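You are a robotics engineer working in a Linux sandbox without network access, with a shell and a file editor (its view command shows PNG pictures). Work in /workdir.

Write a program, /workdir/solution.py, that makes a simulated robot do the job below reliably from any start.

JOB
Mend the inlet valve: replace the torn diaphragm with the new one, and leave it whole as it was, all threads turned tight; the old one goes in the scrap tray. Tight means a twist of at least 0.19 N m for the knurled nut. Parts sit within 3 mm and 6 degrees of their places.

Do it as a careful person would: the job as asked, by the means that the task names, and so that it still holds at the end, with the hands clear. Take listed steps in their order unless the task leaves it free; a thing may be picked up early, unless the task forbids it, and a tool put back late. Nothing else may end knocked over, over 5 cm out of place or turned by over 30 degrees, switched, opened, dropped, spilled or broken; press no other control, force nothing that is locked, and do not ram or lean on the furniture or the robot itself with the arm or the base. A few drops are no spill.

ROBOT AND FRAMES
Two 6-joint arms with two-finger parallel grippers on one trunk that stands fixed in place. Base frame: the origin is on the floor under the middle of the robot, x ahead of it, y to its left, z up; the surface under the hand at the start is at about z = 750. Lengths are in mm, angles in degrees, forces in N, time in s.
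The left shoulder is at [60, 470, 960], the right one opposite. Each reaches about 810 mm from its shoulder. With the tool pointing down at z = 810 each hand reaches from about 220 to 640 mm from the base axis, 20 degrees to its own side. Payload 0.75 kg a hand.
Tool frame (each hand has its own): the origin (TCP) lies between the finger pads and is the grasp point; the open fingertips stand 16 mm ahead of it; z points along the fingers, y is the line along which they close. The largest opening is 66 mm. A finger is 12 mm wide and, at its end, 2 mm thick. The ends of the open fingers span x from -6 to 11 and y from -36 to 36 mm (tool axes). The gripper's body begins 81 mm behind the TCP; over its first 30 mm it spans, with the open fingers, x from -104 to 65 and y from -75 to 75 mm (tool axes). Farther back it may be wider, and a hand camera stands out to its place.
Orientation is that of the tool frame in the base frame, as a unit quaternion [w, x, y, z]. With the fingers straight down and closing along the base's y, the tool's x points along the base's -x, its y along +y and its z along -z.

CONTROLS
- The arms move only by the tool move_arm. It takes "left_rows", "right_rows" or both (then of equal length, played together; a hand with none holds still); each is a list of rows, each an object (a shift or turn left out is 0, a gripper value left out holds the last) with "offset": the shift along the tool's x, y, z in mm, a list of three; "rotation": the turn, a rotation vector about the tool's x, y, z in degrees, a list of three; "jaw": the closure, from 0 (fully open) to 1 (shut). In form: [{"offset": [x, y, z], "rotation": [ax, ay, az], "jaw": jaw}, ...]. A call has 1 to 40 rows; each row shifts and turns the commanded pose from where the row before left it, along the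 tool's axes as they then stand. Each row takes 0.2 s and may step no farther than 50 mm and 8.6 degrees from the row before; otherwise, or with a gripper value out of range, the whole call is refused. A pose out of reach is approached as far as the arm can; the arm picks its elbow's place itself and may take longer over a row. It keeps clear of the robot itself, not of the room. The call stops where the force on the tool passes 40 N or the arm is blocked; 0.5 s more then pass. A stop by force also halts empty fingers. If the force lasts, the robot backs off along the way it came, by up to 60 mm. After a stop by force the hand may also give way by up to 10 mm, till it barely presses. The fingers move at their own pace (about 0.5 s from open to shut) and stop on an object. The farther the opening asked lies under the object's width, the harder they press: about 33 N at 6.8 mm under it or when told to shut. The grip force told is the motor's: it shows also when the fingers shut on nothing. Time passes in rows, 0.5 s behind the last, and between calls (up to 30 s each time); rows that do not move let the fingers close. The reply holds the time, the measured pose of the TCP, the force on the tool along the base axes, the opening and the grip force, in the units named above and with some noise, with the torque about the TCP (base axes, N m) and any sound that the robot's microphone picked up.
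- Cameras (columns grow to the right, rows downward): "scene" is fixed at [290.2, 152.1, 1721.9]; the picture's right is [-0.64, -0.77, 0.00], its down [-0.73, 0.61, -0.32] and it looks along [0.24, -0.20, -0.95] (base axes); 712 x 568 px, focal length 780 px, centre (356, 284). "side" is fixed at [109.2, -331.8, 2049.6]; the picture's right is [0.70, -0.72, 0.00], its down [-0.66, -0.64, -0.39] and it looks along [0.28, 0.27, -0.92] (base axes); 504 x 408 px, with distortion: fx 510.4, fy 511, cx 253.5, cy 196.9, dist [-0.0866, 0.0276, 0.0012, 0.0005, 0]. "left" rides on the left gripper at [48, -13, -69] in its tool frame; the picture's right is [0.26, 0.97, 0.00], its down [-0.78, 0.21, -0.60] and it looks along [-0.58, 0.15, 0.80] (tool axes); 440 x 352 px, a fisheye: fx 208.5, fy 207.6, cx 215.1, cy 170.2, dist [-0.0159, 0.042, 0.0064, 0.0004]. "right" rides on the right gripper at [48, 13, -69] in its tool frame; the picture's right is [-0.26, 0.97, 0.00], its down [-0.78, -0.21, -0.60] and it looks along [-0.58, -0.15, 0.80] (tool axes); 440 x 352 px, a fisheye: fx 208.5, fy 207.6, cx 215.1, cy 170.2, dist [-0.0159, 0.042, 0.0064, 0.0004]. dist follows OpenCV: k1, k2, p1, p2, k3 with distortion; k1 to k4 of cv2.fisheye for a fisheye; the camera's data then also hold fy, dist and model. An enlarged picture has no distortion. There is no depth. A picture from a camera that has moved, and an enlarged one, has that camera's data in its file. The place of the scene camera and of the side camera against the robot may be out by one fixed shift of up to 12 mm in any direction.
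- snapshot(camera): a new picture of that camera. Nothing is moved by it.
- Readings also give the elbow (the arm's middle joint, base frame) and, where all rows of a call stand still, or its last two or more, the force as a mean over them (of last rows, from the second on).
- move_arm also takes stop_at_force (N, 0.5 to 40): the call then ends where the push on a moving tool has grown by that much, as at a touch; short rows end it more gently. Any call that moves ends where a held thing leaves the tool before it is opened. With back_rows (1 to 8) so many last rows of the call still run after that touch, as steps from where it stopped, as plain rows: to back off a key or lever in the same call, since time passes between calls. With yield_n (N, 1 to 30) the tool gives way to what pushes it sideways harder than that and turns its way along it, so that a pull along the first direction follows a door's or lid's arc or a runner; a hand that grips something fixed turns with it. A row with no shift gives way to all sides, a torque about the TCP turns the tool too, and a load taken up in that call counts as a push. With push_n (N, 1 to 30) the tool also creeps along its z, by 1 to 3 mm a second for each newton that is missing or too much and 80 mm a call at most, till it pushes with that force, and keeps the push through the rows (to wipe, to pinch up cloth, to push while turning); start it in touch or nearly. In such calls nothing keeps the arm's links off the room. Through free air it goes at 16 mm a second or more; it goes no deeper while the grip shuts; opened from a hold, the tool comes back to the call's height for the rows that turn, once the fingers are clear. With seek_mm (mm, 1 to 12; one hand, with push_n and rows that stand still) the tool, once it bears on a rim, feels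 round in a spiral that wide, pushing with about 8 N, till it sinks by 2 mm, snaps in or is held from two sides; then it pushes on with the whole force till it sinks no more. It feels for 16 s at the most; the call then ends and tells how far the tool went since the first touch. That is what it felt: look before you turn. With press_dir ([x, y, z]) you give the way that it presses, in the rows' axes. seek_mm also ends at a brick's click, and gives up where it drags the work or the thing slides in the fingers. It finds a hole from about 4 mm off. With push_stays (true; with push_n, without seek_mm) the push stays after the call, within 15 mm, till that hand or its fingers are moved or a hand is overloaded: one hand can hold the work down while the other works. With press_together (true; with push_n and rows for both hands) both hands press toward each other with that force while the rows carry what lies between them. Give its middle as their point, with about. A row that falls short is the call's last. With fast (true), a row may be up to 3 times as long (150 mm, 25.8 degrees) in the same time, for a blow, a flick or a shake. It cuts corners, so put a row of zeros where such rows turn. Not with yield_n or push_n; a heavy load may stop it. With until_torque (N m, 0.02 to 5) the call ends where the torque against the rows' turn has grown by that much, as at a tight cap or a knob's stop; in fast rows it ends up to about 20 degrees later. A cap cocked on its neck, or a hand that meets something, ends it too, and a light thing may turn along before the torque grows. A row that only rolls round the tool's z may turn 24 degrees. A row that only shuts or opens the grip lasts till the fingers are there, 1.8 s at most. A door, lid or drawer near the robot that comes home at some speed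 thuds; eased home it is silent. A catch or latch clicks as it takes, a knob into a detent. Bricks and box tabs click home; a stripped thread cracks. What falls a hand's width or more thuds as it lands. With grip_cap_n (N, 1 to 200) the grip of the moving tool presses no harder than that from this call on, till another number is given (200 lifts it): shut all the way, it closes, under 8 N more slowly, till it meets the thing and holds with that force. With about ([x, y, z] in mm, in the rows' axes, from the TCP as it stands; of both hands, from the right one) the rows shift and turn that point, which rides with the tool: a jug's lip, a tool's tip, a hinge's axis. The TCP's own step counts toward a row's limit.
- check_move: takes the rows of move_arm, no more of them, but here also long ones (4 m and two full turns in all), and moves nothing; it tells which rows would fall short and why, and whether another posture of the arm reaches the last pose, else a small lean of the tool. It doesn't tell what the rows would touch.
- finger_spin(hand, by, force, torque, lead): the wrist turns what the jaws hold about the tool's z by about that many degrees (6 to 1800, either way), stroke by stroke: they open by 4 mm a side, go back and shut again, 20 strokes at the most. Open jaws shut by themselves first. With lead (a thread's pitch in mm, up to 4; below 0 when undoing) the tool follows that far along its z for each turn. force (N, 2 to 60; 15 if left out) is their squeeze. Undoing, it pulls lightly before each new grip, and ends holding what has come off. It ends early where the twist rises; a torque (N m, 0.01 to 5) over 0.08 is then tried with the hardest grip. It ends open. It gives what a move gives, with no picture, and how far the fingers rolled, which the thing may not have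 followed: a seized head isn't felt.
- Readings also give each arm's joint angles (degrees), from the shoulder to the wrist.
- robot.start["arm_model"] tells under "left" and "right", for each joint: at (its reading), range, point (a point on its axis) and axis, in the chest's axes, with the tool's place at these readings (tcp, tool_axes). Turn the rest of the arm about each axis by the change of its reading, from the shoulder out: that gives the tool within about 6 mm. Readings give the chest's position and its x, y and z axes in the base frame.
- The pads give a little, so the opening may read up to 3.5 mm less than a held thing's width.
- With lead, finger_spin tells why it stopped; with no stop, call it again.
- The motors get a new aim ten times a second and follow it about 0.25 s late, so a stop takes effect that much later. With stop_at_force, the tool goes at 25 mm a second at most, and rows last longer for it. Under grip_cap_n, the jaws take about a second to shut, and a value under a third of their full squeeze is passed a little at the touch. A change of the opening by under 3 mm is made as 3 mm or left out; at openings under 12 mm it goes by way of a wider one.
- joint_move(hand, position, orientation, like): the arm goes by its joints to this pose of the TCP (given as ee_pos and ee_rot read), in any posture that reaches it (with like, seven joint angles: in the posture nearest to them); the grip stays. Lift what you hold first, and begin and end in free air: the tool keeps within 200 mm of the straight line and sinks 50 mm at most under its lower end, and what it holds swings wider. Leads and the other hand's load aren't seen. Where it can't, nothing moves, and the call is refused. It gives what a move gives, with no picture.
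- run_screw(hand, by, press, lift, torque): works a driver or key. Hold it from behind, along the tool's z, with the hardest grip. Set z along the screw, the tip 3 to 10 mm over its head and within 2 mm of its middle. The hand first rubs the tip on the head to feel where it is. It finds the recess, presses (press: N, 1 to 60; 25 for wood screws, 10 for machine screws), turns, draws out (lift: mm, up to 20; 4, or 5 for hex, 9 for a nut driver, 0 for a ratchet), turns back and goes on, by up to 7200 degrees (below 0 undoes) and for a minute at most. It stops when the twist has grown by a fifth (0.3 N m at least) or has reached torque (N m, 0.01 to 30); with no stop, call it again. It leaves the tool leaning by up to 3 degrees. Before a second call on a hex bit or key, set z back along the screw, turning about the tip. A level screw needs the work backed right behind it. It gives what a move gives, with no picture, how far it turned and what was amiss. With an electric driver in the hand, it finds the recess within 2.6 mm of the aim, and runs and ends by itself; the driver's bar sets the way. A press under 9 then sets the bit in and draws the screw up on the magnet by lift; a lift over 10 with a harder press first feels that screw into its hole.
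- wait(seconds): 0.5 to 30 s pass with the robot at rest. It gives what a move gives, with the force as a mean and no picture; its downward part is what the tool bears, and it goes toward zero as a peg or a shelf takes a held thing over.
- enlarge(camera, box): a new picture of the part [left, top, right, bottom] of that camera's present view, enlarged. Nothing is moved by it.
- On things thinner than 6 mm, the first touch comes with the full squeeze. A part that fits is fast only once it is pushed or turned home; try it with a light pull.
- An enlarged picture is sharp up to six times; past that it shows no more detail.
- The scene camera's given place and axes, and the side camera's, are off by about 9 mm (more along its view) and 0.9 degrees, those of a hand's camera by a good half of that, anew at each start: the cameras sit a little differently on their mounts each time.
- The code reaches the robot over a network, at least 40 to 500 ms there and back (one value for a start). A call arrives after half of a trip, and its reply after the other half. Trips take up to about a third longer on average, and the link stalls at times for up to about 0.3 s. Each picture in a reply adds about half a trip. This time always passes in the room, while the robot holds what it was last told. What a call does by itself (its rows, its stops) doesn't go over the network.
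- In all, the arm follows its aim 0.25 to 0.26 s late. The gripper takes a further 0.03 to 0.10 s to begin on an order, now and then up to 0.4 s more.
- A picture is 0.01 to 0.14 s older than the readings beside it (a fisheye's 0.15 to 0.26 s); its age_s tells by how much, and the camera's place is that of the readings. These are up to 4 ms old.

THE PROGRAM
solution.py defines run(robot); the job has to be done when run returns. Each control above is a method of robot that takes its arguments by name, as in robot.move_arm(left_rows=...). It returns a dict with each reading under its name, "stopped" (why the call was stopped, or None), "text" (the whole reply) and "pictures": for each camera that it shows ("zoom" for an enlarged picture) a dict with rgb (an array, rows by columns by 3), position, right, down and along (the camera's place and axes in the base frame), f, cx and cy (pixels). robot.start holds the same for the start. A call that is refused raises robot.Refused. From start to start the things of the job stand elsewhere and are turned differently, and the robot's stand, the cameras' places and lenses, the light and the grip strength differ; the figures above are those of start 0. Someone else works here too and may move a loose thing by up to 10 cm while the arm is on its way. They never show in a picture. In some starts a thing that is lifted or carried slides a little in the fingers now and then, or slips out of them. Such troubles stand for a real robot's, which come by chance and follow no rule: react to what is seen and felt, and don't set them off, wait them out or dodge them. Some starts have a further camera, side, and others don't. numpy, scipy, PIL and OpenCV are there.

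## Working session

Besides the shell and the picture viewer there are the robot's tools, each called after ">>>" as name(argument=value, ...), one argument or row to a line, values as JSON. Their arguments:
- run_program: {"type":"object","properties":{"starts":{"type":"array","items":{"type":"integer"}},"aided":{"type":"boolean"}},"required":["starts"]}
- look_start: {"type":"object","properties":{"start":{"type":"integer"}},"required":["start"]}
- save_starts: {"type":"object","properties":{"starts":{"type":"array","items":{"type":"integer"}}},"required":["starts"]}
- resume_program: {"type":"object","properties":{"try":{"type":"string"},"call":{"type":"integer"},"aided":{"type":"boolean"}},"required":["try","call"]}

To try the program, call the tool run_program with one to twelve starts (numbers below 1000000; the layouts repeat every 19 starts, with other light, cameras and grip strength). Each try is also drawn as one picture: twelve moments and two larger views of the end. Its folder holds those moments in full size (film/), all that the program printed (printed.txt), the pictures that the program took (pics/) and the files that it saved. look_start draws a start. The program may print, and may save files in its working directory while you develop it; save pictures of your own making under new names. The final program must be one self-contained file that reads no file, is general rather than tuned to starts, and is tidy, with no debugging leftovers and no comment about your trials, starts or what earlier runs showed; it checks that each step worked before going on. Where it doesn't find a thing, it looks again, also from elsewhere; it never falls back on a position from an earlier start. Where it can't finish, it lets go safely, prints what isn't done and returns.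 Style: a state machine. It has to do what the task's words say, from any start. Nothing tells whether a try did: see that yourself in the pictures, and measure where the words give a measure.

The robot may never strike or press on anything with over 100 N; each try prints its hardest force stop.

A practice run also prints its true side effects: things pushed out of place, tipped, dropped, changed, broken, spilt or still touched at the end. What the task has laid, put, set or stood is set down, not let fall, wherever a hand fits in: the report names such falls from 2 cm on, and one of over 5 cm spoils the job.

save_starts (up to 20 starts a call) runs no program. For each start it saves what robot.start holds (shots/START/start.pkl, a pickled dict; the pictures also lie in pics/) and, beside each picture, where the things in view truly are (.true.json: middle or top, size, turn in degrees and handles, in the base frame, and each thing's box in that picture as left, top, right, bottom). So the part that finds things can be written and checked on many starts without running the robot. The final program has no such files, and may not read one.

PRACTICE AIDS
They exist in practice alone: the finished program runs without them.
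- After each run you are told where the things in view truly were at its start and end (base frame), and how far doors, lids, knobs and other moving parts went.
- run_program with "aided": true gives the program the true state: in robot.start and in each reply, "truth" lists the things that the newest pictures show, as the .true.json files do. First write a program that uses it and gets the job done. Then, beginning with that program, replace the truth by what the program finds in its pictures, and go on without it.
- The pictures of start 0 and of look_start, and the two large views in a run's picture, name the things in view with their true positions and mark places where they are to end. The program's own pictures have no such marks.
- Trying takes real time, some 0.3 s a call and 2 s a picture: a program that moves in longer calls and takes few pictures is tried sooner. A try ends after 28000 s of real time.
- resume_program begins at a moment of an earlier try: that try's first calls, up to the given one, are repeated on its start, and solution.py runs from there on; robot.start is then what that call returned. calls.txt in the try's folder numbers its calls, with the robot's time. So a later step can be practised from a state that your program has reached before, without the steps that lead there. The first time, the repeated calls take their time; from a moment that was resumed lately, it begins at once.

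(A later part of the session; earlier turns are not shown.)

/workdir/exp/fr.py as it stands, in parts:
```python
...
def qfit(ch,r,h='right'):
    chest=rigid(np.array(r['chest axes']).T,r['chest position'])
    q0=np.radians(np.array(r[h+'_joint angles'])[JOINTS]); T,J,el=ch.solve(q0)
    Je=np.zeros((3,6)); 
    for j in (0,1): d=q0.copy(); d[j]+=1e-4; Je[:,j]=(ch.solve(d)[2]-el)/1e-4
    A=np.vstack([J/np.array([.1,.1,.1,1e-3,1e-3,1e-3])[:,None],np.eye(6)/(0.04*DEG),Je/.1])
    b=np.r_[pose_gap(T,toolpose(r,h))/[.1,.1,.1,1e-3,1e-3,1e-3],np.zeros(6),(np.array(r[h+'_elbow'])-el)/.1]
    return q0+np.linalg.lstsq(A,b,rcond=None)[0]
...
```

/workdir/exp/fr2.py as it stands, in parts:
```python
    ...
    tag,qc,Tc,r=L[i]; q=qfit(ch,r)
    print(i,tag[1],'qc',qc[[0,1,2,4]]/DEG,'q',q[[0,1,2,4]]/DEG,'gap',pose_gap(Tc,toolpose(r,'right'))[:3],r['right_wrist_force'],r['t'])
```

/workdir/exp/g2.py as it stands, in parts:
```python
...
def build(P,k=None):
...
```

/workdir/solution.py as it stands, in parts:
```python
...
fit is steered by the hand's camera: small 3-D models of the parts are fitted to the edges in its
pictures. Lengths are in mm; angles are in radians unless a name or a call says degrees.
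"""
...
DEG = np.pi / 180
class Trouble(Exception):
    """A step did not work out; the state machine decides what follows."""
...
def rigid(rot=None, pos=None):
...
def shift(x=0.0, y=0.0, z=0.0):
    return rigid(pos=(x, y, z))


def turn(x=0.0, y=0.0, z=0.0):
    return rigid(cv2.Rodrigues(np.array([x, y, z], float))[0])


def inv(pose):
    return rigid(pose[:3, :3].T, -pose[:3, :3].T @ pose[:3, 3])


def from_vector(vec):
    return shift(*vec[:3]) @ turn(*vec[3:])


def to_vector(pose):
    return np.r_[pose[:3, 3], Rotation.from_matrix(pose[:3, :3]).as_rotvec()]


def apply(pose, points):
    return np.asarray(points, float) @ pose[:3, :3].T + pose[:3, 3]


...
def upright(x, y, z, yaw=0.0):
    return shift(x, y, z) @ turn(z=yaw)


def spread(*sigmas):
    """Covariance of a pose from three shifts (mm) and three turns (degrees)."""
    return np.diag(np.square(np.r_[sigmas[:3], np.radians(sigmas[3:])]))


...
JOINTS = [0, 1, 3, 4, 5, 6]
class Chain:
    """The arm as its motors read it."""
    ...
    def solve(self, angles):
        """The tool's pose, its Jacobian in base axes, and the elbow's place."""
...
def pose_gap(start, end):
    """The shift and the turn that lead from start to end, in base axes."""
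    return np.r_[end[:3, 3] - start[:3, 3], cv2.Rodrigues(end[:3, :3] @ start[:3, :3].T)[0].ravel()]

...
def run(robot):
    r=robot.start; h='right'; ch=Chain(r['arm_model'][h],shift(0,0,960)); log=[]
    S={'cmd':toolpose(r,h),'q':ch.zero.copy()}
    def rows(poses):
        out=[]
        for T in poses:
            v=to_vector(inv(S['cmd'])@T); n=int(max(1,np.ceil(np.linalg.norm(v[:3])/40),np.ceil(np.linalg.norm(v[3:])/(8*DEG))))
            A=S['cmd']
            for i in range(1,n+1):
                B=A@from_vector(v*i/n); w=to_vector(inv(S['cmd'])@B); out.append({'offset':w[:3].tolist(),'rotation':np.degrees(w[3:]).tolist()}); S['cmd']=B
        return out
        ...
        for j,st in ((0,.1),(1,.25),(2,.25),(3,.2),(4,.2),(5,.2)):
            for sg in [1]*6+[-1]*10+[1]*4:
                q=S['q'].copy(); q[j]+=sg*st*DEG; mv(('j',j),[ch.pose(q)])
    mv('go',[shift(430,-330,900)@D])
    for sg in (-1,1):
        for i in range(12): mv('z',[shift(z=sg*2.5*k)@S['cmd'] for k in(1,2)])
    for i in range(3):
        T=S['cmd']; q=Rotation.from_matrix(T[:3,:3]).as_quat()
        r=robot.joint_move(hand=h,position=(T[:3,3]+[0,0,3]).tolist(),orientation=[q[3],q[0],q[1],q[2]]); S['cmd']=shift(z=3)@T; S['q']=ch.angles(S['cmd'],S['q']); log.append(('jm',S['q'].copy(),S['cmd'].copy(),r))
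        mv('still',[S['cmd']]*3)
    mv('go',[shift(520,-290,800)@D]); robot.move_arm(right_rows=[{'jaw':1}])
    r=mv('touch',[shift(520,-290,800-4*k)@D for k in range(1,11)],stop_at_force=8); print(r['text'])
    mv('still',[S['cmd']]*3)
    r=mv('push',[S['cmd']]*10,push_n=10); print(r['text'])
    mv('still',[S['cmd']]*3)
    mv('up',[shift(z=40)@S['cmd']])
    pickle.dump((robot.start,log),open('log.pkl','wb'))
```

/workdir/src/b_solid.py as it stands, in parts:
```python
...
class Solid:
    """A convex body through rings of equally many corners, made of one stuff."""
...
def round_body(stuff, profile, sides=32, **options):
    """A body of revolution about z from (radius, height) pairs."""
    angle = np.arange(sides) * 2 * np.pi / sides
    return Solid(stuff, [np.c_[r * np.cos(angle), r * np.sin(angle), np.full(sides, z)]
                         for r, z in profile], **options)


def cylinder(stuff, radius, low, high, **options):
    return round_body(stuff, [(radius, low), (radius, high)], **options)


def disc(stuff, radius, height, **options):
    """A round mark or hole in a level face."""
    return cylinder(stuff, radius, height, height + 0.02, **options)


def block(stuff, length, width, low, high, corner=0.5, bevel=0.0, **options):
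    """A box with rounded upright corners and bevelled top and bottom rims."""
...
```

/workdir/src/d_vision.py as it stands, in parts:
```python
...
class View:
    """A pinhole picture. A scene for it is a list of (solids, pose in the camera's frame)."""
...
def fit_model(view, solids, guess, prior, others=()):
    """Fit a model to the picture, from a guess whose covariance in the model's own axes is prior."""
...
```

View /tmp/m0.png

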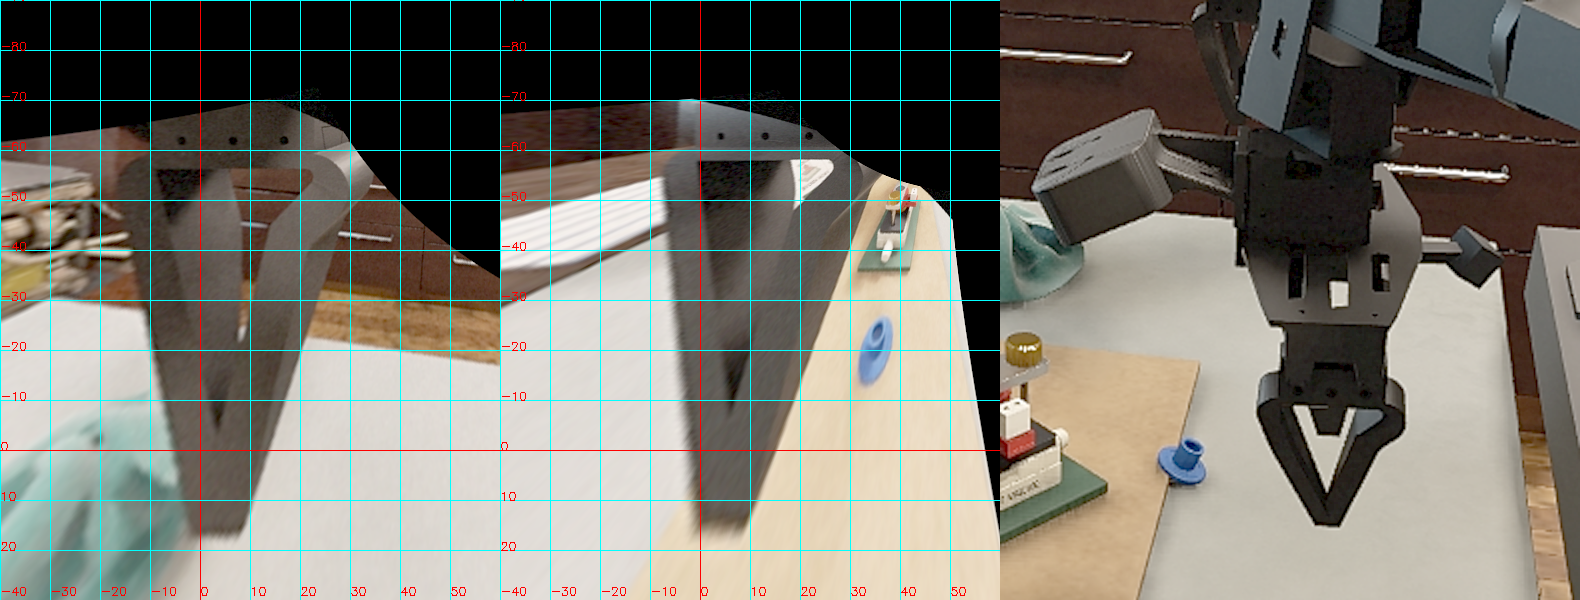

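```bash
cd /workdir/src; cat > c_models.py <<'E'


# ---------------------------------------------------------------- the things and the gripper
# A part's origin is the middle of its foot. The valve's x runs along its studs to the hose barb,
# and the coil's socket stands out on the side of -y.

STUD = 38.0
STUD_TOP = 114.0
ALONG_X = shift(z=25) @ turn(y=90 * DEG)

BODY = [
    block('green', 150.3, 96.1, 0, 13, 2.5, 3.3),
    block('white', 96.3, 56.2, 13, 40.5, 2.8),
    cylinder('white', 8, 48, 76, at=ALONG_X, fit=False),
    cylinder('brass', 13, -60, -48, at=ALONG_X, fit=False),
    cylinder('brass', 7, -76, -60, at=ALONG_X, fit=False),
    cylinder('steel', 4, 42, STUD_TOP, at=shift(-STUD), sides=16, fit=False),
    cylinder('steel', 4, 42, STUD_TOP, at=shift(STUD), sides=16, fit=False),
]
BONNET = [
    block('black', 96.1, 50.1, 0, 7, 4.2),
    cylinder('brass', 19, 14, 23, fit=False),
    cylinder('black', 10, 7, 62, fit=False),
]
COIL = [
    cylinder('red', 20.55, 0, 29.5),
    block('red', 22, 34.1, 0.4, 11.5, at=shift(y=-27.05)),
    block('white', 20, 13, 11.5, 30.65, 1.2, 0.3, at=shift(y=-35.1)),
    disc('brass', 2, 30.65, at=shift(-4.5, -35.1), sides=16),
    disc('brass', 2, 30.65, at=shift(4.5, -35.1), sides=16),
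]
YOKE = [block('steel', 99.9, 30, 0, 7.8, 5, 0.3), disc('black', 11.45, 7.8)]
NUT = [round_body('brass', [(11.9, 0), (12.38, 0.45), (12.38, 12.8), (11.9, 13.25)])]
DIAPHRAGM = [cylinder('blue', 19, 0, 4), cylinder('blue', 9, 4, 22)]
BOARD = [block('wood', 330, 150, -9, 0, fit=False)]


def finger_solids(opening, fit=False):
    """Both fingers in the tool's frame."""
    levels = [(16.5, -2, 9, 0, 2, 2), (-45, -24, 28, 7, 30, 30)]
    return [Solid('finger', [[(far, side * (opening / 2 + inner), z), (near, side * (opening / 2 + inner), z),
                              (near, side * (opening / 2 + near_back), z), (far, side * (opening / 2 + far_back), z)]
                             for z, far, near, inner, near_back, far_back in levels], fit=fit) for side in (-1, 1)]
E
cat > f_arm.py <<'E'


# ---------------------------------------------------------------- one arm

FULL_OPENING = 66.0
DOWN = turn(y=np.pi)
# How far each joint's command has to lead while the joint rises and while it falls (degrees).
LEAD_RISING = np.radians([0.13, 0.45, 0.25, 0.25, 0.2, 0.2])
LEAD_FALLING = np.radians([-0.13, -0.9, -0.5, -0.25, -0.2, -0.2])


def camera_pose(picture):
    axes = np.transpose([picture['right'], picture['down'], picture['along']])
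    return rigid(Rotation.from_matrix(axes).as_matrix(), picture['position'])


def camera_pixels(picture, points):
    """Where points, given in a camera's frame, lie in its plain picture."""
    side = np.maximum(np.hypot(points[..., 0], points[..., 1]), 1e-6)
    terms = picture.get('dist', np.zeros(4))
    if picture.get('model') == 'fisheye':
        angle = np.arctan2(side, points[..., 2])
        radius = angle * (1 + sum(k * angle ** (2 * n + 2) for n, k in enumerate(terms)))
    else:
        slope = np.minimum(side / np.maximum(points[..., 2], 1e-3), 1.5)
        radius = slope * (1 + terms[0] * slope ** 2 + terms[1] * slope ** 4)
    focal = np.array([picture['f'], picture.get('fy', picture['f'])])
    return points[..., :2] * (radius / side)[..., None] * focal + [picture['cx'] - 0.5, picture['cy'] - 0.5]


class Arm:
    """Moves one arm in true poses: the motors' readings plus the offsets that the survey has found."""

    def __init__(self, robot, side):
        start = robot.start
        self.robot, self.side = robot, side
        self.sign = 1 if side == 'left' else -1
        self.chain = Chain(start['arm_model'][side], rigid(np.transpose(start['chest axes']), start['chest position']))
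        self.offsets = np.zeros(6)
        self.read(start)
        self.lens = {key: value for key, value in start['pictures'][side].items() if key != 'rgb'}
        self.frame = np.array(start['pictures'][side]['rgb'].shape[1::-1])
        self.mount = inv(self.tool) @ camera_pose(self.lens)
        self.aim = self.angles.copy()
        self.aim_known = False

    def read(self, reply):
        """Take in a reply. The joint angles are sharpened by the finer readings of tool and elbow."""
        side = self.side
        rough = np.radians(np.array(reply[side + '_joint angles'])[JOINTS])
        w, x, y, z = reply[side + '_ee_rot']
        told = rigid(Rotation.from_quat([x, y, z, w]).as_matrix(), reply[side + '_ee_pos'])
        pose, slopes, _ = self.chain.solve(rough)
        weights = 1 / np.array([0.1, 0.1, 0.1, 0.001, 0.001, 0.001])
        matrix = np.vstack([slopes * weights[:, None], np.eye(6) / (0.05 * DEG)])
        self.angles = rough + np.linalg.lstsq(matrix, np.r_[pose_gap(pose, told) * weights, np.zeros(6)], rcond=None)[0]
        self.opening = reply[side + '_opening']
        self.force = np.array(reply.get(side + '_mean force', reply[side + '_wrist_force']))
        self.moment = np.array(reply[side + '_moment'])
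        self.reply = reply
        return reply

    @property
    def tool(self):
        return self.chain.pose(self.angles + self.offsets)

    @property
    def camera(self):
        return self.tool @ self.mount

    def angles_for(self, pose, near=None):
        """The readings at which the tool truly has this pose."""
        angles = self.chain.angles(pose, (self.angles if near is None else near) + self.offsets)
        if angles is None:
            raise Trouble(f'a pose is out of the {self.side} arm\'s reach')
        return angles - self.offsets

    def play(self, aims, jaw=None, **options):
        """Command a list of joint angles, one row each. Gives the reason for a stop, or None."""
        for first in range(0, len(aims), 40):
            batch = [self.aim] + list(aims[first:first + 40])
            poses = [self.chain.pose(aim) for aim in batch]
            steps = [to_vector(inv(a) @ b) for a, b in zip(poses, poses[1:])]
            rows = [{'offset': step[:3].tolist(), 'rotation': np.degrees(step[3:]).tolist()} for step in steps]
            if jaw is not None:
                rows[0]['jaw'] = float(np.clip(1 - jaw / FULL_OPENING, 0, 1))
            reply = self.read(self.robot.move_arm(**{self.side + '_rows': rows}, **options))
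            self.aim = batch[-1].copy()
            if reply['stopped']:
                self.lose_aim()
                return reply['stopped']
        return None

    def lose_aim(self):
        """After a stop the command lies near the tool, but it is not told where."""
        self.aim, self.aim_known = self.angles.copy(), False

    def fix_aim(self):
        """In free air, make the command known again by giving it outright."""
        if not self.aim_known:
            pose = self.chain.pose(self.aim)
            x, y, z, w = Rotation.from_matrix(pose[:3, :3]).as_quat()
            like = np.insert(np.degrees(self.aim), 2, 0.0).tolist()
            self.read(self.robot.joint_move(hand=self.side, position=pose[:3, 3].tolist(), orientation=[w, x, y, z], like=like))
            self.aim_known = True

    def open_to(self, opening, **options):
        self.play([self.aim], jaw=opening, **options)

    def line(self, end, pace=20.0, swing=6.0):
        """Joint angles along the straight way from the present command to the command end."""
        start, goal = self.chain.pose(self.aim), self.chain.pose(end)
        gap = pose_gap(start, goal)
        count = int(max(1, np.ceil(np.linalg.norm(gap[:3]) / pace), np.ceil(np.linalg.norm(gap[3:]) / (swing * DEG))))
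        aims = []
        for part in np.arange(1, count) / count:
            near = self.aim + part * (end - self.aim)
            pose = rigid(turn(*gap[3:] * part)[:3, :3] @ start[:3, :3], start[:3, 3] + gap[:3] * part)
            found = self.chain.angles(pose, near)
            aims.append(near if found is None else found)
        return aims + [end]

    def swing_to(self, end, jaw=None, pace=35.0):
        """Go by the joints to the command end, easing in and out and not dipping on the way."""
        start = self.aim
        poses = [self.chain.pose(start + part * (end - start)) for part in np.linspace(0, 1, 9)]
        gaps = np.array([pose_gap(a, b) for a, b in zip(poses, poses[1:])])
        need = max(np.linalg.norm(gaps[:, :3], axis=1).max() / pace, np.linalg.norm(gaps[:, 3:], axis=1).max() / (7.5 * DEG))
        speeds = np.r_[0.35, 0.7, np.ones(max(int(np.ceil(8 * need - 2.1)), 0)), 0.7, 0.35]
        aims = []
        for part in np.cumsum(speeds) / speeds.sum():
            aim = start + part * (end - start)
            pose = self.chain.pose(aim)
            dip = poses[0][2, 3] + part * (poses[-1][2, 3] - poses[0][2, 3]) - pose[2, 3]
            raised = self.chain.angles(shift(z=dip) @ pose, aim) if dip > 1 else None
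            aims.append(aim if raised is None else raised)
        return self.play(aims, jaw)

    def lead(self, goal):
        """The command that brings each joint to goal against its friction."""
        way = goal - self.angles
        lead = np.where(way > 0, LEAD_RISING, LEAD_FALLING)
        held = np.clip(self.aim - goal, 0.7 * LEAD_FALLING, 0.7 * LEAD_RISING)
        return goal + np.where(np.abs(way) > np.radians([0.03, 0.1, 0.1, 0.1, 0.1, 0.15]), lead, held)

    def step_to(self, pose, pace=20.0, jaw=None, **options):
        """Go straight to a true pose."""
        return self.play(self.line(self.lead(self.angles_for(pose)), pace), jaw, **options)

    def picture(self, points, margin=8):
        """An enlarged view that holds the points, which are given in the camera's frame."""
        pixels = camera_pixels(self.lens, points)
        low = np.clip(pixels.min(0) - margin, 0, self.frame - 40)
        high = np.clip(pixels.max(0) + margin, low + 40, self.frame)
        reply = self.read(self.robot.enlarge(camera=self.side, box=[int(v) for v in np.r_[low, high]]))
        return View(reply['pictures']['zoom'])

    def fingers(self):
        """The fingers as an entry of a scene."""
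        return finger_solids(max(self.opening, 0.0)), inv(self.mount)


def adjoint(pose):
    """Carries a small motion from the frame of pose to the frame that pose is given in."""
    rot, (x, y, z) = pose[:3, :3], pose[:3, 3]
    return np.block([[rot, np.array([[0, -z, y], [z, 0, -x], [-y, x, 0]]) @ rot], [np.zeros((3, 3)), rot]])


class Survey:
    """A Kalman filter over the valve's pose and each arm's joint offsets and camera mount."""

    OFFSETS = np.radians([0.6, 0.6, 0.6, 3.0, 3.0, 3.0])
    WANDER = np.radians([0.02, 0.03, 0.03, 0.04, 0.04, 0.04])

    def __init__(self, arms):
        self.arms = arms
        self.valve = None
        self.cover = np.zeros((6 + 12 * len(arms),) * 2)
        for arm in arms:
            joints, mount = self.slots(arm)
            self.cover[joints, joints] = np.diag(self.OFFSETS ** 2)
            self.cover[mount, mount] = spread(3, 3, 4, 0.5, 0.5, 0.5)

    def slots(self, arm):
        first = 6 + 12 * self.arms.index(arm)
        return slice(first, first + 6), slice(first + 6, first + 12)

    def place_valve(self, pose, doubt):
        self.valve = pose
        self.cover[:6], self.cover[:, :6] = 0, 0
        self.cover[:6, :6] = doubt

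    def slopes(self, arm, pose):
        """How a thing at pose seems to move in the camera, in its own axes, with the arm's unknowns."""
        tool, jacobian, _ = arm.chain.solve(arm.angles + arm.offsets)
        joints, mount = self.slots(arm)
        slopes = np.zeros((6, len(self.cover)))
        slopes[:, joints] = -adjoint(inv(pose) @ shift(*tool[:3, 3])) @ jacobian
        slopes[:, mount] = -adjoint(inv(pose) @ tool @ arm.mount)
        return slopes

    def valve_slopes(self, arm):
        slopes = self.slopes(arm, self.valve)
        slopes[:, :6] = np.eye(6)
        return slopes

    def doubt(self, slopes):
        return slopes @ self.cover @ slopes.T

    def wander(self, arm):
        joints = self.slots(arm)[0]
        self.cover[joints, joints] += np.diag(self.WANDER ** 2)

    def update(self, slopes, miss, noise):
        gain = self.cover @ slopes.T @ np.linalg.inv(self.doubt(slopes) + noise)
        step = gain @ miss
        keep = np.eye(len(step)) - gain @ slopes
        self.cover = keep @ self.cover @ keep.T + gain @ noise @ gain.T
        if self.valve is not None:
            self.valve = self.valve @ from_vector(step[:6])
        for arm in self.arms:
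            joints, mount = self.slots(arm)
            arm.offsets = arm.offsets + step[joints]
            arm.mount = arm.mount @ from_vector(step[mount])

    def saw_valve(self, arm, fit):
        noise = np.linalg.inv(fit.info + 1e-6 * np.eye(6)) + spread(0.1, 0.1, 0.1, 0.04, 0.04, 0.04)
        miss = to_vector(inv(self.valve) @ arm.camera @ fit.pose)
        curve = np.linalg.norm(miss[3:]) * np.linalg.norm(miss[:3])
        self.update(self.valve_slopes(arm), miss, noise + spread(curve, curve, curve, *[curve / 4] * 3))
        return miss

    def mount_slopes(self, arm):
        slopes = np.zeros((6, len(self.cover)))
        slopes[:, self.slots(arm)[1]] = -adjoint(arm.mount)
        return slopes

    def saw_fingers(self, arm, fit):
        noise = np.linalg.inv(fit.info + 1e-6 * np.eye(6)) + spread(0.15, 0.15, 0.15, 0.3, 0.3, 0.3)
        miss = to_vector(arm.mount @ fit.pose)
        self.update(self.mount_slopes(arm), miss, noise)
        return miss
E
cd ..; cat > exp/dev.py <<'E'

import pickle, sys
np.set_printoptions(precision=2,suppress=True,linewidth=200)
U=np.array([1,1,1,DEG,DEG,DEG])
class Link:
    """counts calls, logs pictures"""
    def __init__(s,robot,n=0): s.r=robot; s.n=n; s.start=robot.start; s.Refused=robot.Refused; s.last=robot.start
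    def __getstate__(s): return {'n':s.n}
    def __setstate__(s,d): s.n=d['n']
    def __getattr__(s,k):
        if k.startswith('__') or k=='r': raise AttributeError(k)
        def f(**kw):
            s.n+=1; s.last=getattr(s.r,k)(**kw); return s.last
        return f
def truth(link,name):
    return [t for t in link.last.get('truth',[]) if t['name']==name]
def tshow(link,*names):
    return '; '.join('%s %s y%s t%s'%(t['name'].split()[-1],t['centre'],t['yaw'],t['tilt']) for n in names for t in truth(link,n))
def corners(solids): return np.vstack([s.corners for s in solids])
def lean(pos,yaw,tilt):
    """tool at pos; yaw: direction of the tool's -x; tilt: fingers point that way"""
    return upright(*pos,yaw)@turn(y=-tilt)@DOWN
class S: pass
def save(W,name): pickle.dump(W,open(name+'.pkl','wb')); print('saved',name,'call',W.link.n)
def load(robot,path):
    W=pickle.load(open(path,'rb')); W.link.__init__(robot,W.link.n); W.shots=[]; return W
def scene(W,arm):
    c=inv(arm.camera); return {k:(m,c@W.survey.valve@p) for k,(m,p) in W.on.items()}
def moved(solids,T):
    import copy
    out=[]
    for s in solids:
        s=copy.copy(s); s.corners=apply(T,s.corners); s.middle=apply(T,s.middle); s.normals=s.normals@T[:3,:3].T; s.offsets=s.offsets+s.normals@T[:3,3]; out.append(s)
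    return out
def look_valve(W,arm,tag='',use=True):
    model=BODY+[s for m,p in W.on.values() for s in moved(m,p)]
    v=arm.picture(apply(inv(arm.camera)@W.survey.valve,corners(model)),margin=8+min(30,2*np.sqrt(W.survey.doubt(W.survey.valve_slopes(arm))[0,0])))
    W.survey.wander(arm); guess=inv(arm.camera)@W.survey.valve
    prior=W.survey.doubt(W.survey.valve_slopes(arm))*1.5+spread(.7,.7,.7,.3,.3,.3)
    oth=lambda p:[arm.fingers(),(BOARD,p)]+[(m,inv(arm.mount)@g) for m,g in getattr(arm,'held',[])]
    f=fit_model(v,model,guess,prior,oth(guess))
    for k in range(3):
        if f.share>0.85 or prior[0,0]<9: break
        g=fit_model(v,model,f.pose,spread(4,4,4,2,2,2),oth(f.pose))
        if g.share>f.share: f=g
    miss=W.survey.saw_valve(arm,f) if f.share>0.6 and use else np.zeros(6)
    W.shots.append(dict(tag=tag,rgb=arm.reply['pictures']['zoom'],pose=f.pose,cam=arm.camera,valve=W.survey.valve,mount=arm.mount,opening=arm.opening,truth=W.link.last.get('truth'),side=arm.side,q=arm.angles))
    print('look',tag,'share %.2f n %d'%(f.share,f.count),'miss',miss/U); return f
def shoot(W,arm,pts,tag,margin=8):
    arm.picture(apply(inv(arm.camera),pts),margin)
    W.shots.append(dict(tag=tag,rgb=arm.reply['pictures']['zoom'],cam=arm.camera,valve=W.survey.valve,mount=arm.mount,opening=arm.opening,truth=W.link.last.get('truth'),side=arm.side,q=arm.angles))
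def go(arm,T,jaw=None):
    arm.fix_aim(); return arm.swing_to(arm.lead(arm.angles_for(T)),jaw)
def servo(arm,T,n=4,tol=0.6,ztol=1.5,v=False):
    for i in range(n):
        g=pose_gap(arm.tool,T)
        if v: print('   gap',g/U,'q',arm.angles[2]/DEG)
        if np.hypot(*g[:2])<tol and abs(g[2])<ztol: break
        s=arm.step_to(T,pace=8)
        if s: print('STOP',s); break
    return pose_gap(arm.tool,T)/U
def begin(robot):
    W=S(); W.link=Link(robot); W.arms={h:Arm(W.link,h) for h in('left','right')}; W.survey=Survey(list(W.arms.values())); W.shots=[]
    b=truth(W.link,'inlet valve body')[0]; W.survey.place_valve(upright(*b['centre'][:2],759,b['yaw']*DEG),spread(1,1,1,.1,.1,.5))
    W.on={'bonnet':(BONNET,shift(z=42)),'coil':(COIL,shift(z=65)),'yoke':(YOKE,shift(z=94.5)),'nutL':(NUT,shift(-38,0,102.3)),'nutR':(NUT,shift(38,0,102.3))}
    return W
def calibrate(W,arm):
    V=W.survey.valve; az=np.arctan2(*(V[:2,3]-arm.chain.shoulder[:2])[::-1]); d=np.linalg.norm(V[:2,3]-arm.chain.shoulder[:2])
    for back,z,yaw,tilt in((60,990,az/2,10),(40,940,0,0),(25,925,az,20),(10,930,az+.7*arm.sign*-1,15),(40,935,-az/1.5,-10),(45,925,0,25)):
        for more in range(0,200,15):
            T=lean((*(V[:2,3]-back*np.array([np.cos(yaw),np.sin(yaw)])-more*np.array([np.cos(az),np.sin(az)])),z),yaw,tilt*DEG)
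            q=arm.chain.angles(T,arm.angles)
            if q is not None and q[2]>35*DEG: break
        go(arm,T); look_valve(W,arm,'cal')
    print('offsets',arm.offsets/DEG,'mount',arm.mount[:3,3])
def finger_shots(W,arm):
    for op in(66,40,20,66):
        arm.open_to(op); shoot(W,arm,apply(arm.tool,[[x,y*(op/2+8),z] for x in(-15,20) for y in(-1,1) for z in(22,-15)]),'finger')
def park(arm): go(arm,lean((330,arm.sign*430,1000),0,0))
E
cat > build.sh <<'E'
#!/bin/bash
# usage: build.sh exp_script  (dev)  -> solution.py
cd /workdir; cat src/[a-f]_*.py exp/dev.py $1 > solution.py; python3 -m py_compile solution.py
E
chmod +x build.sh; cat > exp/e1.py <<'E'

def run(robot):
    W=begin(robot); L,R=W.arms['left'],W.arms['right']
    try:
        park(L); calibrate(W,R); go(R,lean((380,-300,930),0,0)); finger_shots(W,R); park(R)
        calibrate(W,L); go(L,lean((350,100,930),0,0)); finger_shots(W,L); park(L)
        print(W.survey.valve[:3,3],to_vector(W.survey.valve)[3:]/DEG)
    finally:
        save(W,'cal')
E
./build.sh exp/e1.py
```

```text
(no output)
```

>>> run_program(
  starts=[4,2,10,9],
  aided=true,
)

```text
start 4: the program crashed; ended at 8 s after 5 calls; force stops 0; side effects: none; picture: runs/006_start4/film.png
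truly, at the start (base frame, mm): inlet valve body middle [428.0, -96.0, 816.0], turned -89.0 degrees; new diaphragm middle [411.0, -233.0, 770.0], turned -100.0 degrees; valve bonnet middle [428.0, -96.0, 832.0], turned -89.0 degrees; spacer ring middle [428.0, -96.0, 819.0], turned -89.0 degrees; solenoid coil middle [416.0, -96.0, 839.0], turned -89.0 degrees; yoke plate middle [428.0, -96.0, 857.0], turned -89.0 degrees; coil plug middle [393.0, -97.0, 842.0], turned -89.0 degrees; knurled nut middle [427.0, -58.0, 869.0], turned -89.0 degrees; knurled nut middle [429.0, -134.0, 869.0], turned -89.0 degrees; inlet scrap top [435.0, 186.0, 763.0], turned -100.0 degrees; scrap tray middle [435.0, 186.0, 770.0], turned -100.0 degrees; inlet valve parts board middle [456.0, -36.0, 754.0], turned -100.0 degrees
truly, at the end (base frame, mm): inlet valve body middle [428.0, -96.0, 816.0], turned -89.0 degrees; new diaphragm middle [411.0, -233.0, 770.0], turned -100.0 degrees; valve bonnet middle [428.0, -96.0, 832.0], turned -89.0 degrees; spacer ring middle [428.0, -96.0, 819.0], turned -89.0 degrees; solenoid coil middle [416.0, -96.0, 839.0], turned -89.0 degrees; yoke plate middle [428.0, -96.0, 857.0], turned -89.0 degrees; coil plug middle [393.0, -97.0, 842.0], turned -89.0 degrees; knurled nut middle [427.0, -58.0, 869.0], turned -89.0 degrees; knurled nut middle [429.0, -134.0, 869.0], turned -89.0 degrees; inlet scrap top [435.0, 186.0, 763.0], turned -100.0 degrees; inlet valve parts board middle [456.0, -36.0, 754.0], turned -100.0 degrees; scrap tray middle [435.0, 186.0, 770.0], turned -100.0 degrees; green shorts middle [702.0, 478.0, 781.0], its own corners (two of the hem, then the upper outer ends) [[743.0, 525.0, 751.0], [636.0, 505.0, 751.0],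 [624.0, 494.0, 784.0], [699.0, 584.0, 752.0]], the middle of its top edge [622.0, 444.0, 807.0], 22% lying open
Traceback (most recent call last):
  File "solution.py", line 765, in run
    park(L); calibrate(W,R); go(R,lean((380,-300,930),0,0)); finger_shots(W,R); park(R)
             ~~~~~~~~~^^^^^
  File "solution.py", line 755, in calibrate
    go(arm,T); look_valve(W,arm,'cal')
               ~~~~~~~~~~^^^^^^^^^^^^^
  File "solution.py", line 718, in look_valve
    v=arm.picture(apply(inv(arm.camera)@W.survey.valve,corners(model)),margin=8+min(30,2*np.sqrt(W.survey.doubt(W.survey.valve_slopes(arm))[0,0])))
  File "solution.py", line 594, in picture
    reply = self.read(self.robot.enlarge(camera=self.side, box=[int(v) for v in np.r_[low, high]]))
  File "solution.py", line 489, in read
    rough = np.radians(np.array(reply[side + '_joint angles'])[JOINTS])
                                ~~~~~^^^^^^^^^^^^^^^^^^^^^^^^
KeyError: 'right_joint angles'

During handling of the above exception, another exception occurred:

Traceback (most recent call last):
  File "solution.py", line 769, in run
    save(W,'cal')
    ~~~~^^^^^^^^^
  File "solution.py", line 705, in save
    def save(W,name): pickle.dump(W,open(name+'.pkl','wb')); print('saved',name,'call',W.link.n)
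                      ~~~~~~~~~~~^^^^^^^^^^^^^^^^^^^^^^^^^^
_pickle.PicklingError: Can't pickle <class '<run_path>.S'>: import of module '<run_path>' failed

start 2: the program crashed; ended at 7 s after 5 calls; force stops 0; side effects: none; picture: runs/006_start2/film.png
truly, at the start (base frame, mm): inlet valve body middle [471.0, -48.0, 816.0], turned -44.0 degrees; new diaphragm middle [473.0, -227.0, 770.0], turned 163.0 degrees; valve bonnet middle [471.0, -48.0, 832.0], turned -44.0 degrees; spacer ring middle [471.0, -48.0, 819.0], turned -44.0 degrees; solenoid coil middle [463.0, -57.0, 839.0], turned -44.0 degrees; yoke plate middle [471.0, -48.0, 857.0], turned -44.0 degrees; coil plug middle [447.0, -73.0, 842.0], turned -44.0 degrees; knurled nut middle [444.0, -22.0, 869.0], turned -44.0 degrees; knurled nut middle [499.0, -75.0, 869.0], turned -44.0 degrees; inlet scrap top [410.0, 187.0, 763.0], turned -88.0 degrees; scrap tray middle [410.0, 187.0, 770.0], turned -88.0 degrees; inlet valve parts board middle [476.0, -27.0, 754.0], turned -88.0 degrees
truly, at the end (base frame, mm): inlet valve body middle [471.0, -48.0, 816.0], turned -44.0 degrees; new diaphragm middle [473.0, -227.0, 770.0], turned 163.0 degrees; valve bonnet middle [471.0, -48.0, 832.0], turned -44.0 degrees; spacer ring middle [471.0, -48.0, 819.0], turned -44.0 degrees; solenoid coil middle [463.0, -57.0, 839.0], turned -44.0 degrees; yoke plate middle [471.0, -48.0, 857.0], turned -44.0 degrees; coil plug middle [447.0, -73.0, 842.0], turned -44.0 degrees; knurled nut middle [444.0, -22.0, 869.0], turned -44.0 degrees; knurled nut middle [499.0, -75.0, 869.0], turned -44.0 degrees; inlet scrap top [410.0, 187.0, 763.0], turned -88.0 degrees; inlet valve parts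 board middle [476.0, -27.0, 754.0], turned -88.0 degrees; scrap tray middle [410.0, 187.0, 770.0], turned -88.0 degrees; inlet valve leaflet middle [799.0, -48.0, 883.0], turned -89.0 degrees; green shorts middle [702.0, 478.0, 781.0], its own corners (two of the hem, then the upper outer ends) [[743.0, 525.0, 751.0], [636.0, 505.0, 751.0], [624.0, 494.0, 784.0], [699.0, 584.0, 752.0]], the middle of its top edge [622.0, 444.0, 807.0], 22% lying open
Traceback (most recent call last):
  File "solution.py", line 765, in run
    park(L); calibrate(W,R); go(R,lean((380,-300,930),0,0)); finger_shots(W,R); park(R)
             ~~~~~~~~~^^^^^
  File "solution.py", line 755, in calibrate
    go(arm,T); look_valve(W,arm,'cal')
               ~~~~~~~~~~^^^^^^^^^^^^^
  File "solution.py", line 718, in look_valve
    v=arm.picture(apply(inv(arm.camera)@W.survey.valve,corners(model)),margin=8+min(30,2*np.sqrt(W.survey.doubt(W.survey.valve_slopes(arm))[0,0])))
  File "solution.py", line 594, in picture
    reply = self.read(self.robot.enlarge(camera=self.side, box=[int(v) for v in np.r_[low, high]]))
  File "solution.py", line 489, in read
    rough = np.radians(np.array(reply[side + '_joint angles'])[JOINTS])
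                                ~~~~~^^^^^^^^^^^^^^^^^^^^^^^^
KeyError: 'right_joint angles'

During handling of the above exception, another exception occurred:

Traceback (most recent call last):
  File "solution.py", line 769, in run
    save(W,'cal')
    ~~~~^^^^^^^^^
  File "solution.py", line 705, in save
    def save(W,name): pickle.dump(W,open(name+'.pkl','wb')); print('saved',name,'call',W.link.n)
                      ~~~~~~~~~~~^^^^^^^^^^^^^^^^^^^^^^^^^^
_pickle.PicklingError: Can't pickle <class '<run_path>.S'>: import of module '<run_path>' failed

start 10: the program crashed; ended at 7 s after 5 calls; force stops 0; side effects: none; picture: runs/006_start10/film.png
truly, at the start (base frame, mm): inlet valve body middle [438.0, -17.0, 816.0], turned -96.0 degrees; new diaphragm middle [453.0, -206.0, 770.0], turned 138.0 degrees; valve bonnet middle [438.0, -17.0, 832.0], turned -96.0 degrees; spacer ring middle [438.0, -17.0, 819.0], turned -96.0 degrees; solenoid coil middle [427.0, -16.0, 839.0], turned -96.0 degrees; yoke plate middle [438.0, -17.0, 857.0], turned -96.0 degrees; coil plug middle [404.0, -13.0, 842.0], turned -96.0 degrees; knurled nut middle [442.0, 21.0, 869.0], turned -96.0 degrees; knurled nut middle [434.0, -55.0, 869.0], turned -96.0 degrees; inlet scrap top [417.0, 146.0, 763.0], turned -92.0 degrees; scrap tray middle [417.0, 146.0, 770.0], turned -92.0 degrees; inlet valve parts board middle [471.0, -71.0, 754.0], turned -92.0 degrees
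truly, at the end (base frame, mm): inlet valve body middle [438.0, -17.0, 816.0], turned -96.0 degrees; new diaphragm middle [453.0, -206.0, 770.0], turned 138.0 degrees; valve bonnet middle [438.0, -17.0, 832.0], turned -96.0 degrees; spacer ring middle [438.0, -17.0, 819.0], turned -96.0 degrees; solenoid coil middle [427.0, -16.0, 839.0], turned -96.0 degrees; yoke plate middle [438.0, -17.0, 857.0], turned -96.0 degrees; coil plug middle [404.0, -13.0, 842.0], turned -96.0 degrees; knurled nut middle [442.0, 21.0, 869.0], turned -96.0 degrees; knurled nut middle [434.0, -55.0, 869.0], turned -96.0 degrees; inlet scrap top [417.0, 146.0, 763.0], turned -92.0 degrees; inlet valve parts board middle [471.0, -71.0, 754.0], turned -92.0 degrees; scrap tray middle [417.0, 146.0, 770.0], turned -92.0 degrees; green shorts middle [702.0, 479.0, 781.0], its own corners (two of the hem, then the upper outer ends) [[742.0, 525.0, 751.0], [636.0, 506.0, 751.0], [624.0, 494.0, 784.0], [699.0, 584.0, 752.0]], the middle of its top edge [622.0, 444.0, 807.0], 22% lying open; inlet valve leaflet middle [786.0, 96.0, 883.0], turned -101.0 degrees
Traceback (most recent call last):
  File "solution.py", line 765, in run
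    park(L); calibrate(W,R); go(R,lean((380,-300,930),0,0)); finger_shots(W,R); park(R)
             ~~~~~~~~~^^^^^
  File "solution.py", line 755, in calibrate
    go(arm,T); look_valve(W,arm,'cal')
               ~~~~~~~~~~^^^^^^^^^^^^^
  File "solution.py", line 718, in look_valve
    v=arm.picture(apply(inv(arm.camera)@W.survey.valve,corners(model)),margin=8+min(30,2*np.sqrt(W.survey.doubt(W.survey.valve_slopes(arm))[0,0])))
  File "solution.py", line 594, in picture
    reply = self.read(self.robot.enlarge(camera=self.side, box=[int(v) for v in np.r_[low, high]]))
  File "solution.py", line 489, in read
    rough = np.radians(np.array(reply[side + '_joint angles'])[JOINTS])
                                ~~~~~^^^^^^^^^^^^^^^^^^^^^^^^
KeyError: 'right_joint angles'

During handling of the above exception, another exception occurred:

Traceback (most recent call last):
  File "solution.py", line 769, in run
    save(W,'cal')
    ~~~~^^^^^^^^^
  File "solution.py", line 705, in save
    def save(W,name): pickle.dump(W,open(name+'.pkl','wb')); print('saved',name,'call',W.link.n)
                      ~~~~~~~~~~~^^^^^^^^^^^^^^^^^^^^^^^^^^
_pickle.PicklingError: Can't pickle <class '<run_path>.S'>: import of module '<run_path>' failed

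start 9: the program crashed; ended at 6 s after 5 calls; force stops 0; side effects: none; picture: runs/006_start9/film.png
truly, at the start (base frame, mm): inlet valve body middle [469.0, 47.0, 816.0], turned -75.0 degrees; new diaphragm middle [482.0, -121.0, 770.0], turned -99.0 degrees; valve bonnet middle [469.0, 47.0, 832.0], turned -75.0 degrees; spacer ring middle [469.0, 47.0, 819.0], turned -75.0 degrees; solenoid coil middle [458.0, 44.0, 839.0], turned -75.0 degrees; yoke plate middle [469.0, 47.0, 857.0], turned -75.0 degrees; coil plug middle [435.0, 38.0, 842.0], turned -75.0 degrees; knurled nut middle [459.0, 84.0, 869.0], turned -75.0 degrees; knurled nut middle [479.0, 11.0, 869.0], turned -75.0 degrees; inlet scrap top [459.0, 272.0, 763.0], turned -96.0 degrees; inlet valve parts board middle [498.0, 52.0, 754.0], turned -96.0 degrees; scrap tray middle [459.0, 272.0, 770.0], turned -96.0 degrees
truly, at the end (base frame, mm): inlet valve body middle [469.0, 47.0, 816.0], turned -75.0 degrees; new diaphragm middle [482.0, -121.0, 770.0], turned -99.0 degrees; valve bonnet middle [469.0, 47.0, 832.0], turned -75.0 degrees; spacer ring middle [469.0, 47.0, 819.0], turned -75.0 degrees; solenoid coil middle [458.0, 44.0, 839.0], turned -75.0 degrees; yoke plate middle [469.0, 47.0, 857.0], turned -75.0 degrees; coil plug middle [435.0, 38.0, 842.0], turned -75.0 degrees; knurled nut middle [459.0, 84.0, 869.0], turned -75.0 degrees; knurled nut middle [479.0, 11.0, 869.0], turned -75.0 degrees; inlet scrap top [459.0, 272.0, 763.0], turned -96.0 degrees; inlet valve parts board middle [498.0, 52.0, 754.0], turned -96.0 degrees; scrap tray middle [459.0, 272.0, 770.0], turned -96.0 degrees
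Traceback (most recent call last):
  File "solution.py", line 765, in run
    park(L); calibrate(W,R); go(R,lean((380,-300,930),0,0)); finger_shots(W,R); park(R)
             ~~~~~~~~~^^^^^
  File "solution.py", line 755, in calibrate
    go(arm,T); look_valve(W,arm,'cal')
               ~~~~~~~~~~^^^^^^^^^^^^^
  File "solution.py", line 718, in look_valve
    v=arm.picture(apply(inv(arm.camera)@W.survey.valve,corners(model)),margin=8+min(30,2*np.sqrt(W.survey.doubt(W.survey.valve_slopes(arm))[0,0])))
  File "solution.py", line 594, in picture
    reply = self.read(self.robot.enlarge(camera=self.side, box=[int(v) for v in np.r_[low, high]]))
  File "solution.py", line 489, in read
    rough = np.radians(np.array(reply[side + '_joint angles'])[JOINTS])
                                ~~~~~^^^^^^^^^^^^^^^^^^^^^^^^
KeyError: 'right_joint angles'

During handling of the above exception, another exception occurred:

Traceback (most recent call last):
  File "solution.py", line 769, in run
    save(W,'cal')
    ~~~~^^^^^^^^^
  File "solution.py", line 705, in save
    def save(W,name): pickle.dump(W,open(name+'.pkl','wb')); print('saved',name,'call',W.link.n)
                      ~~~~~~~~~~~^^^^^^^^^^^^^^^^^^^^^^^^^^
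_pickle.PicklingError: Can't pickle <class '<run_path>.S'>: import of module '<run_path>' failed
```

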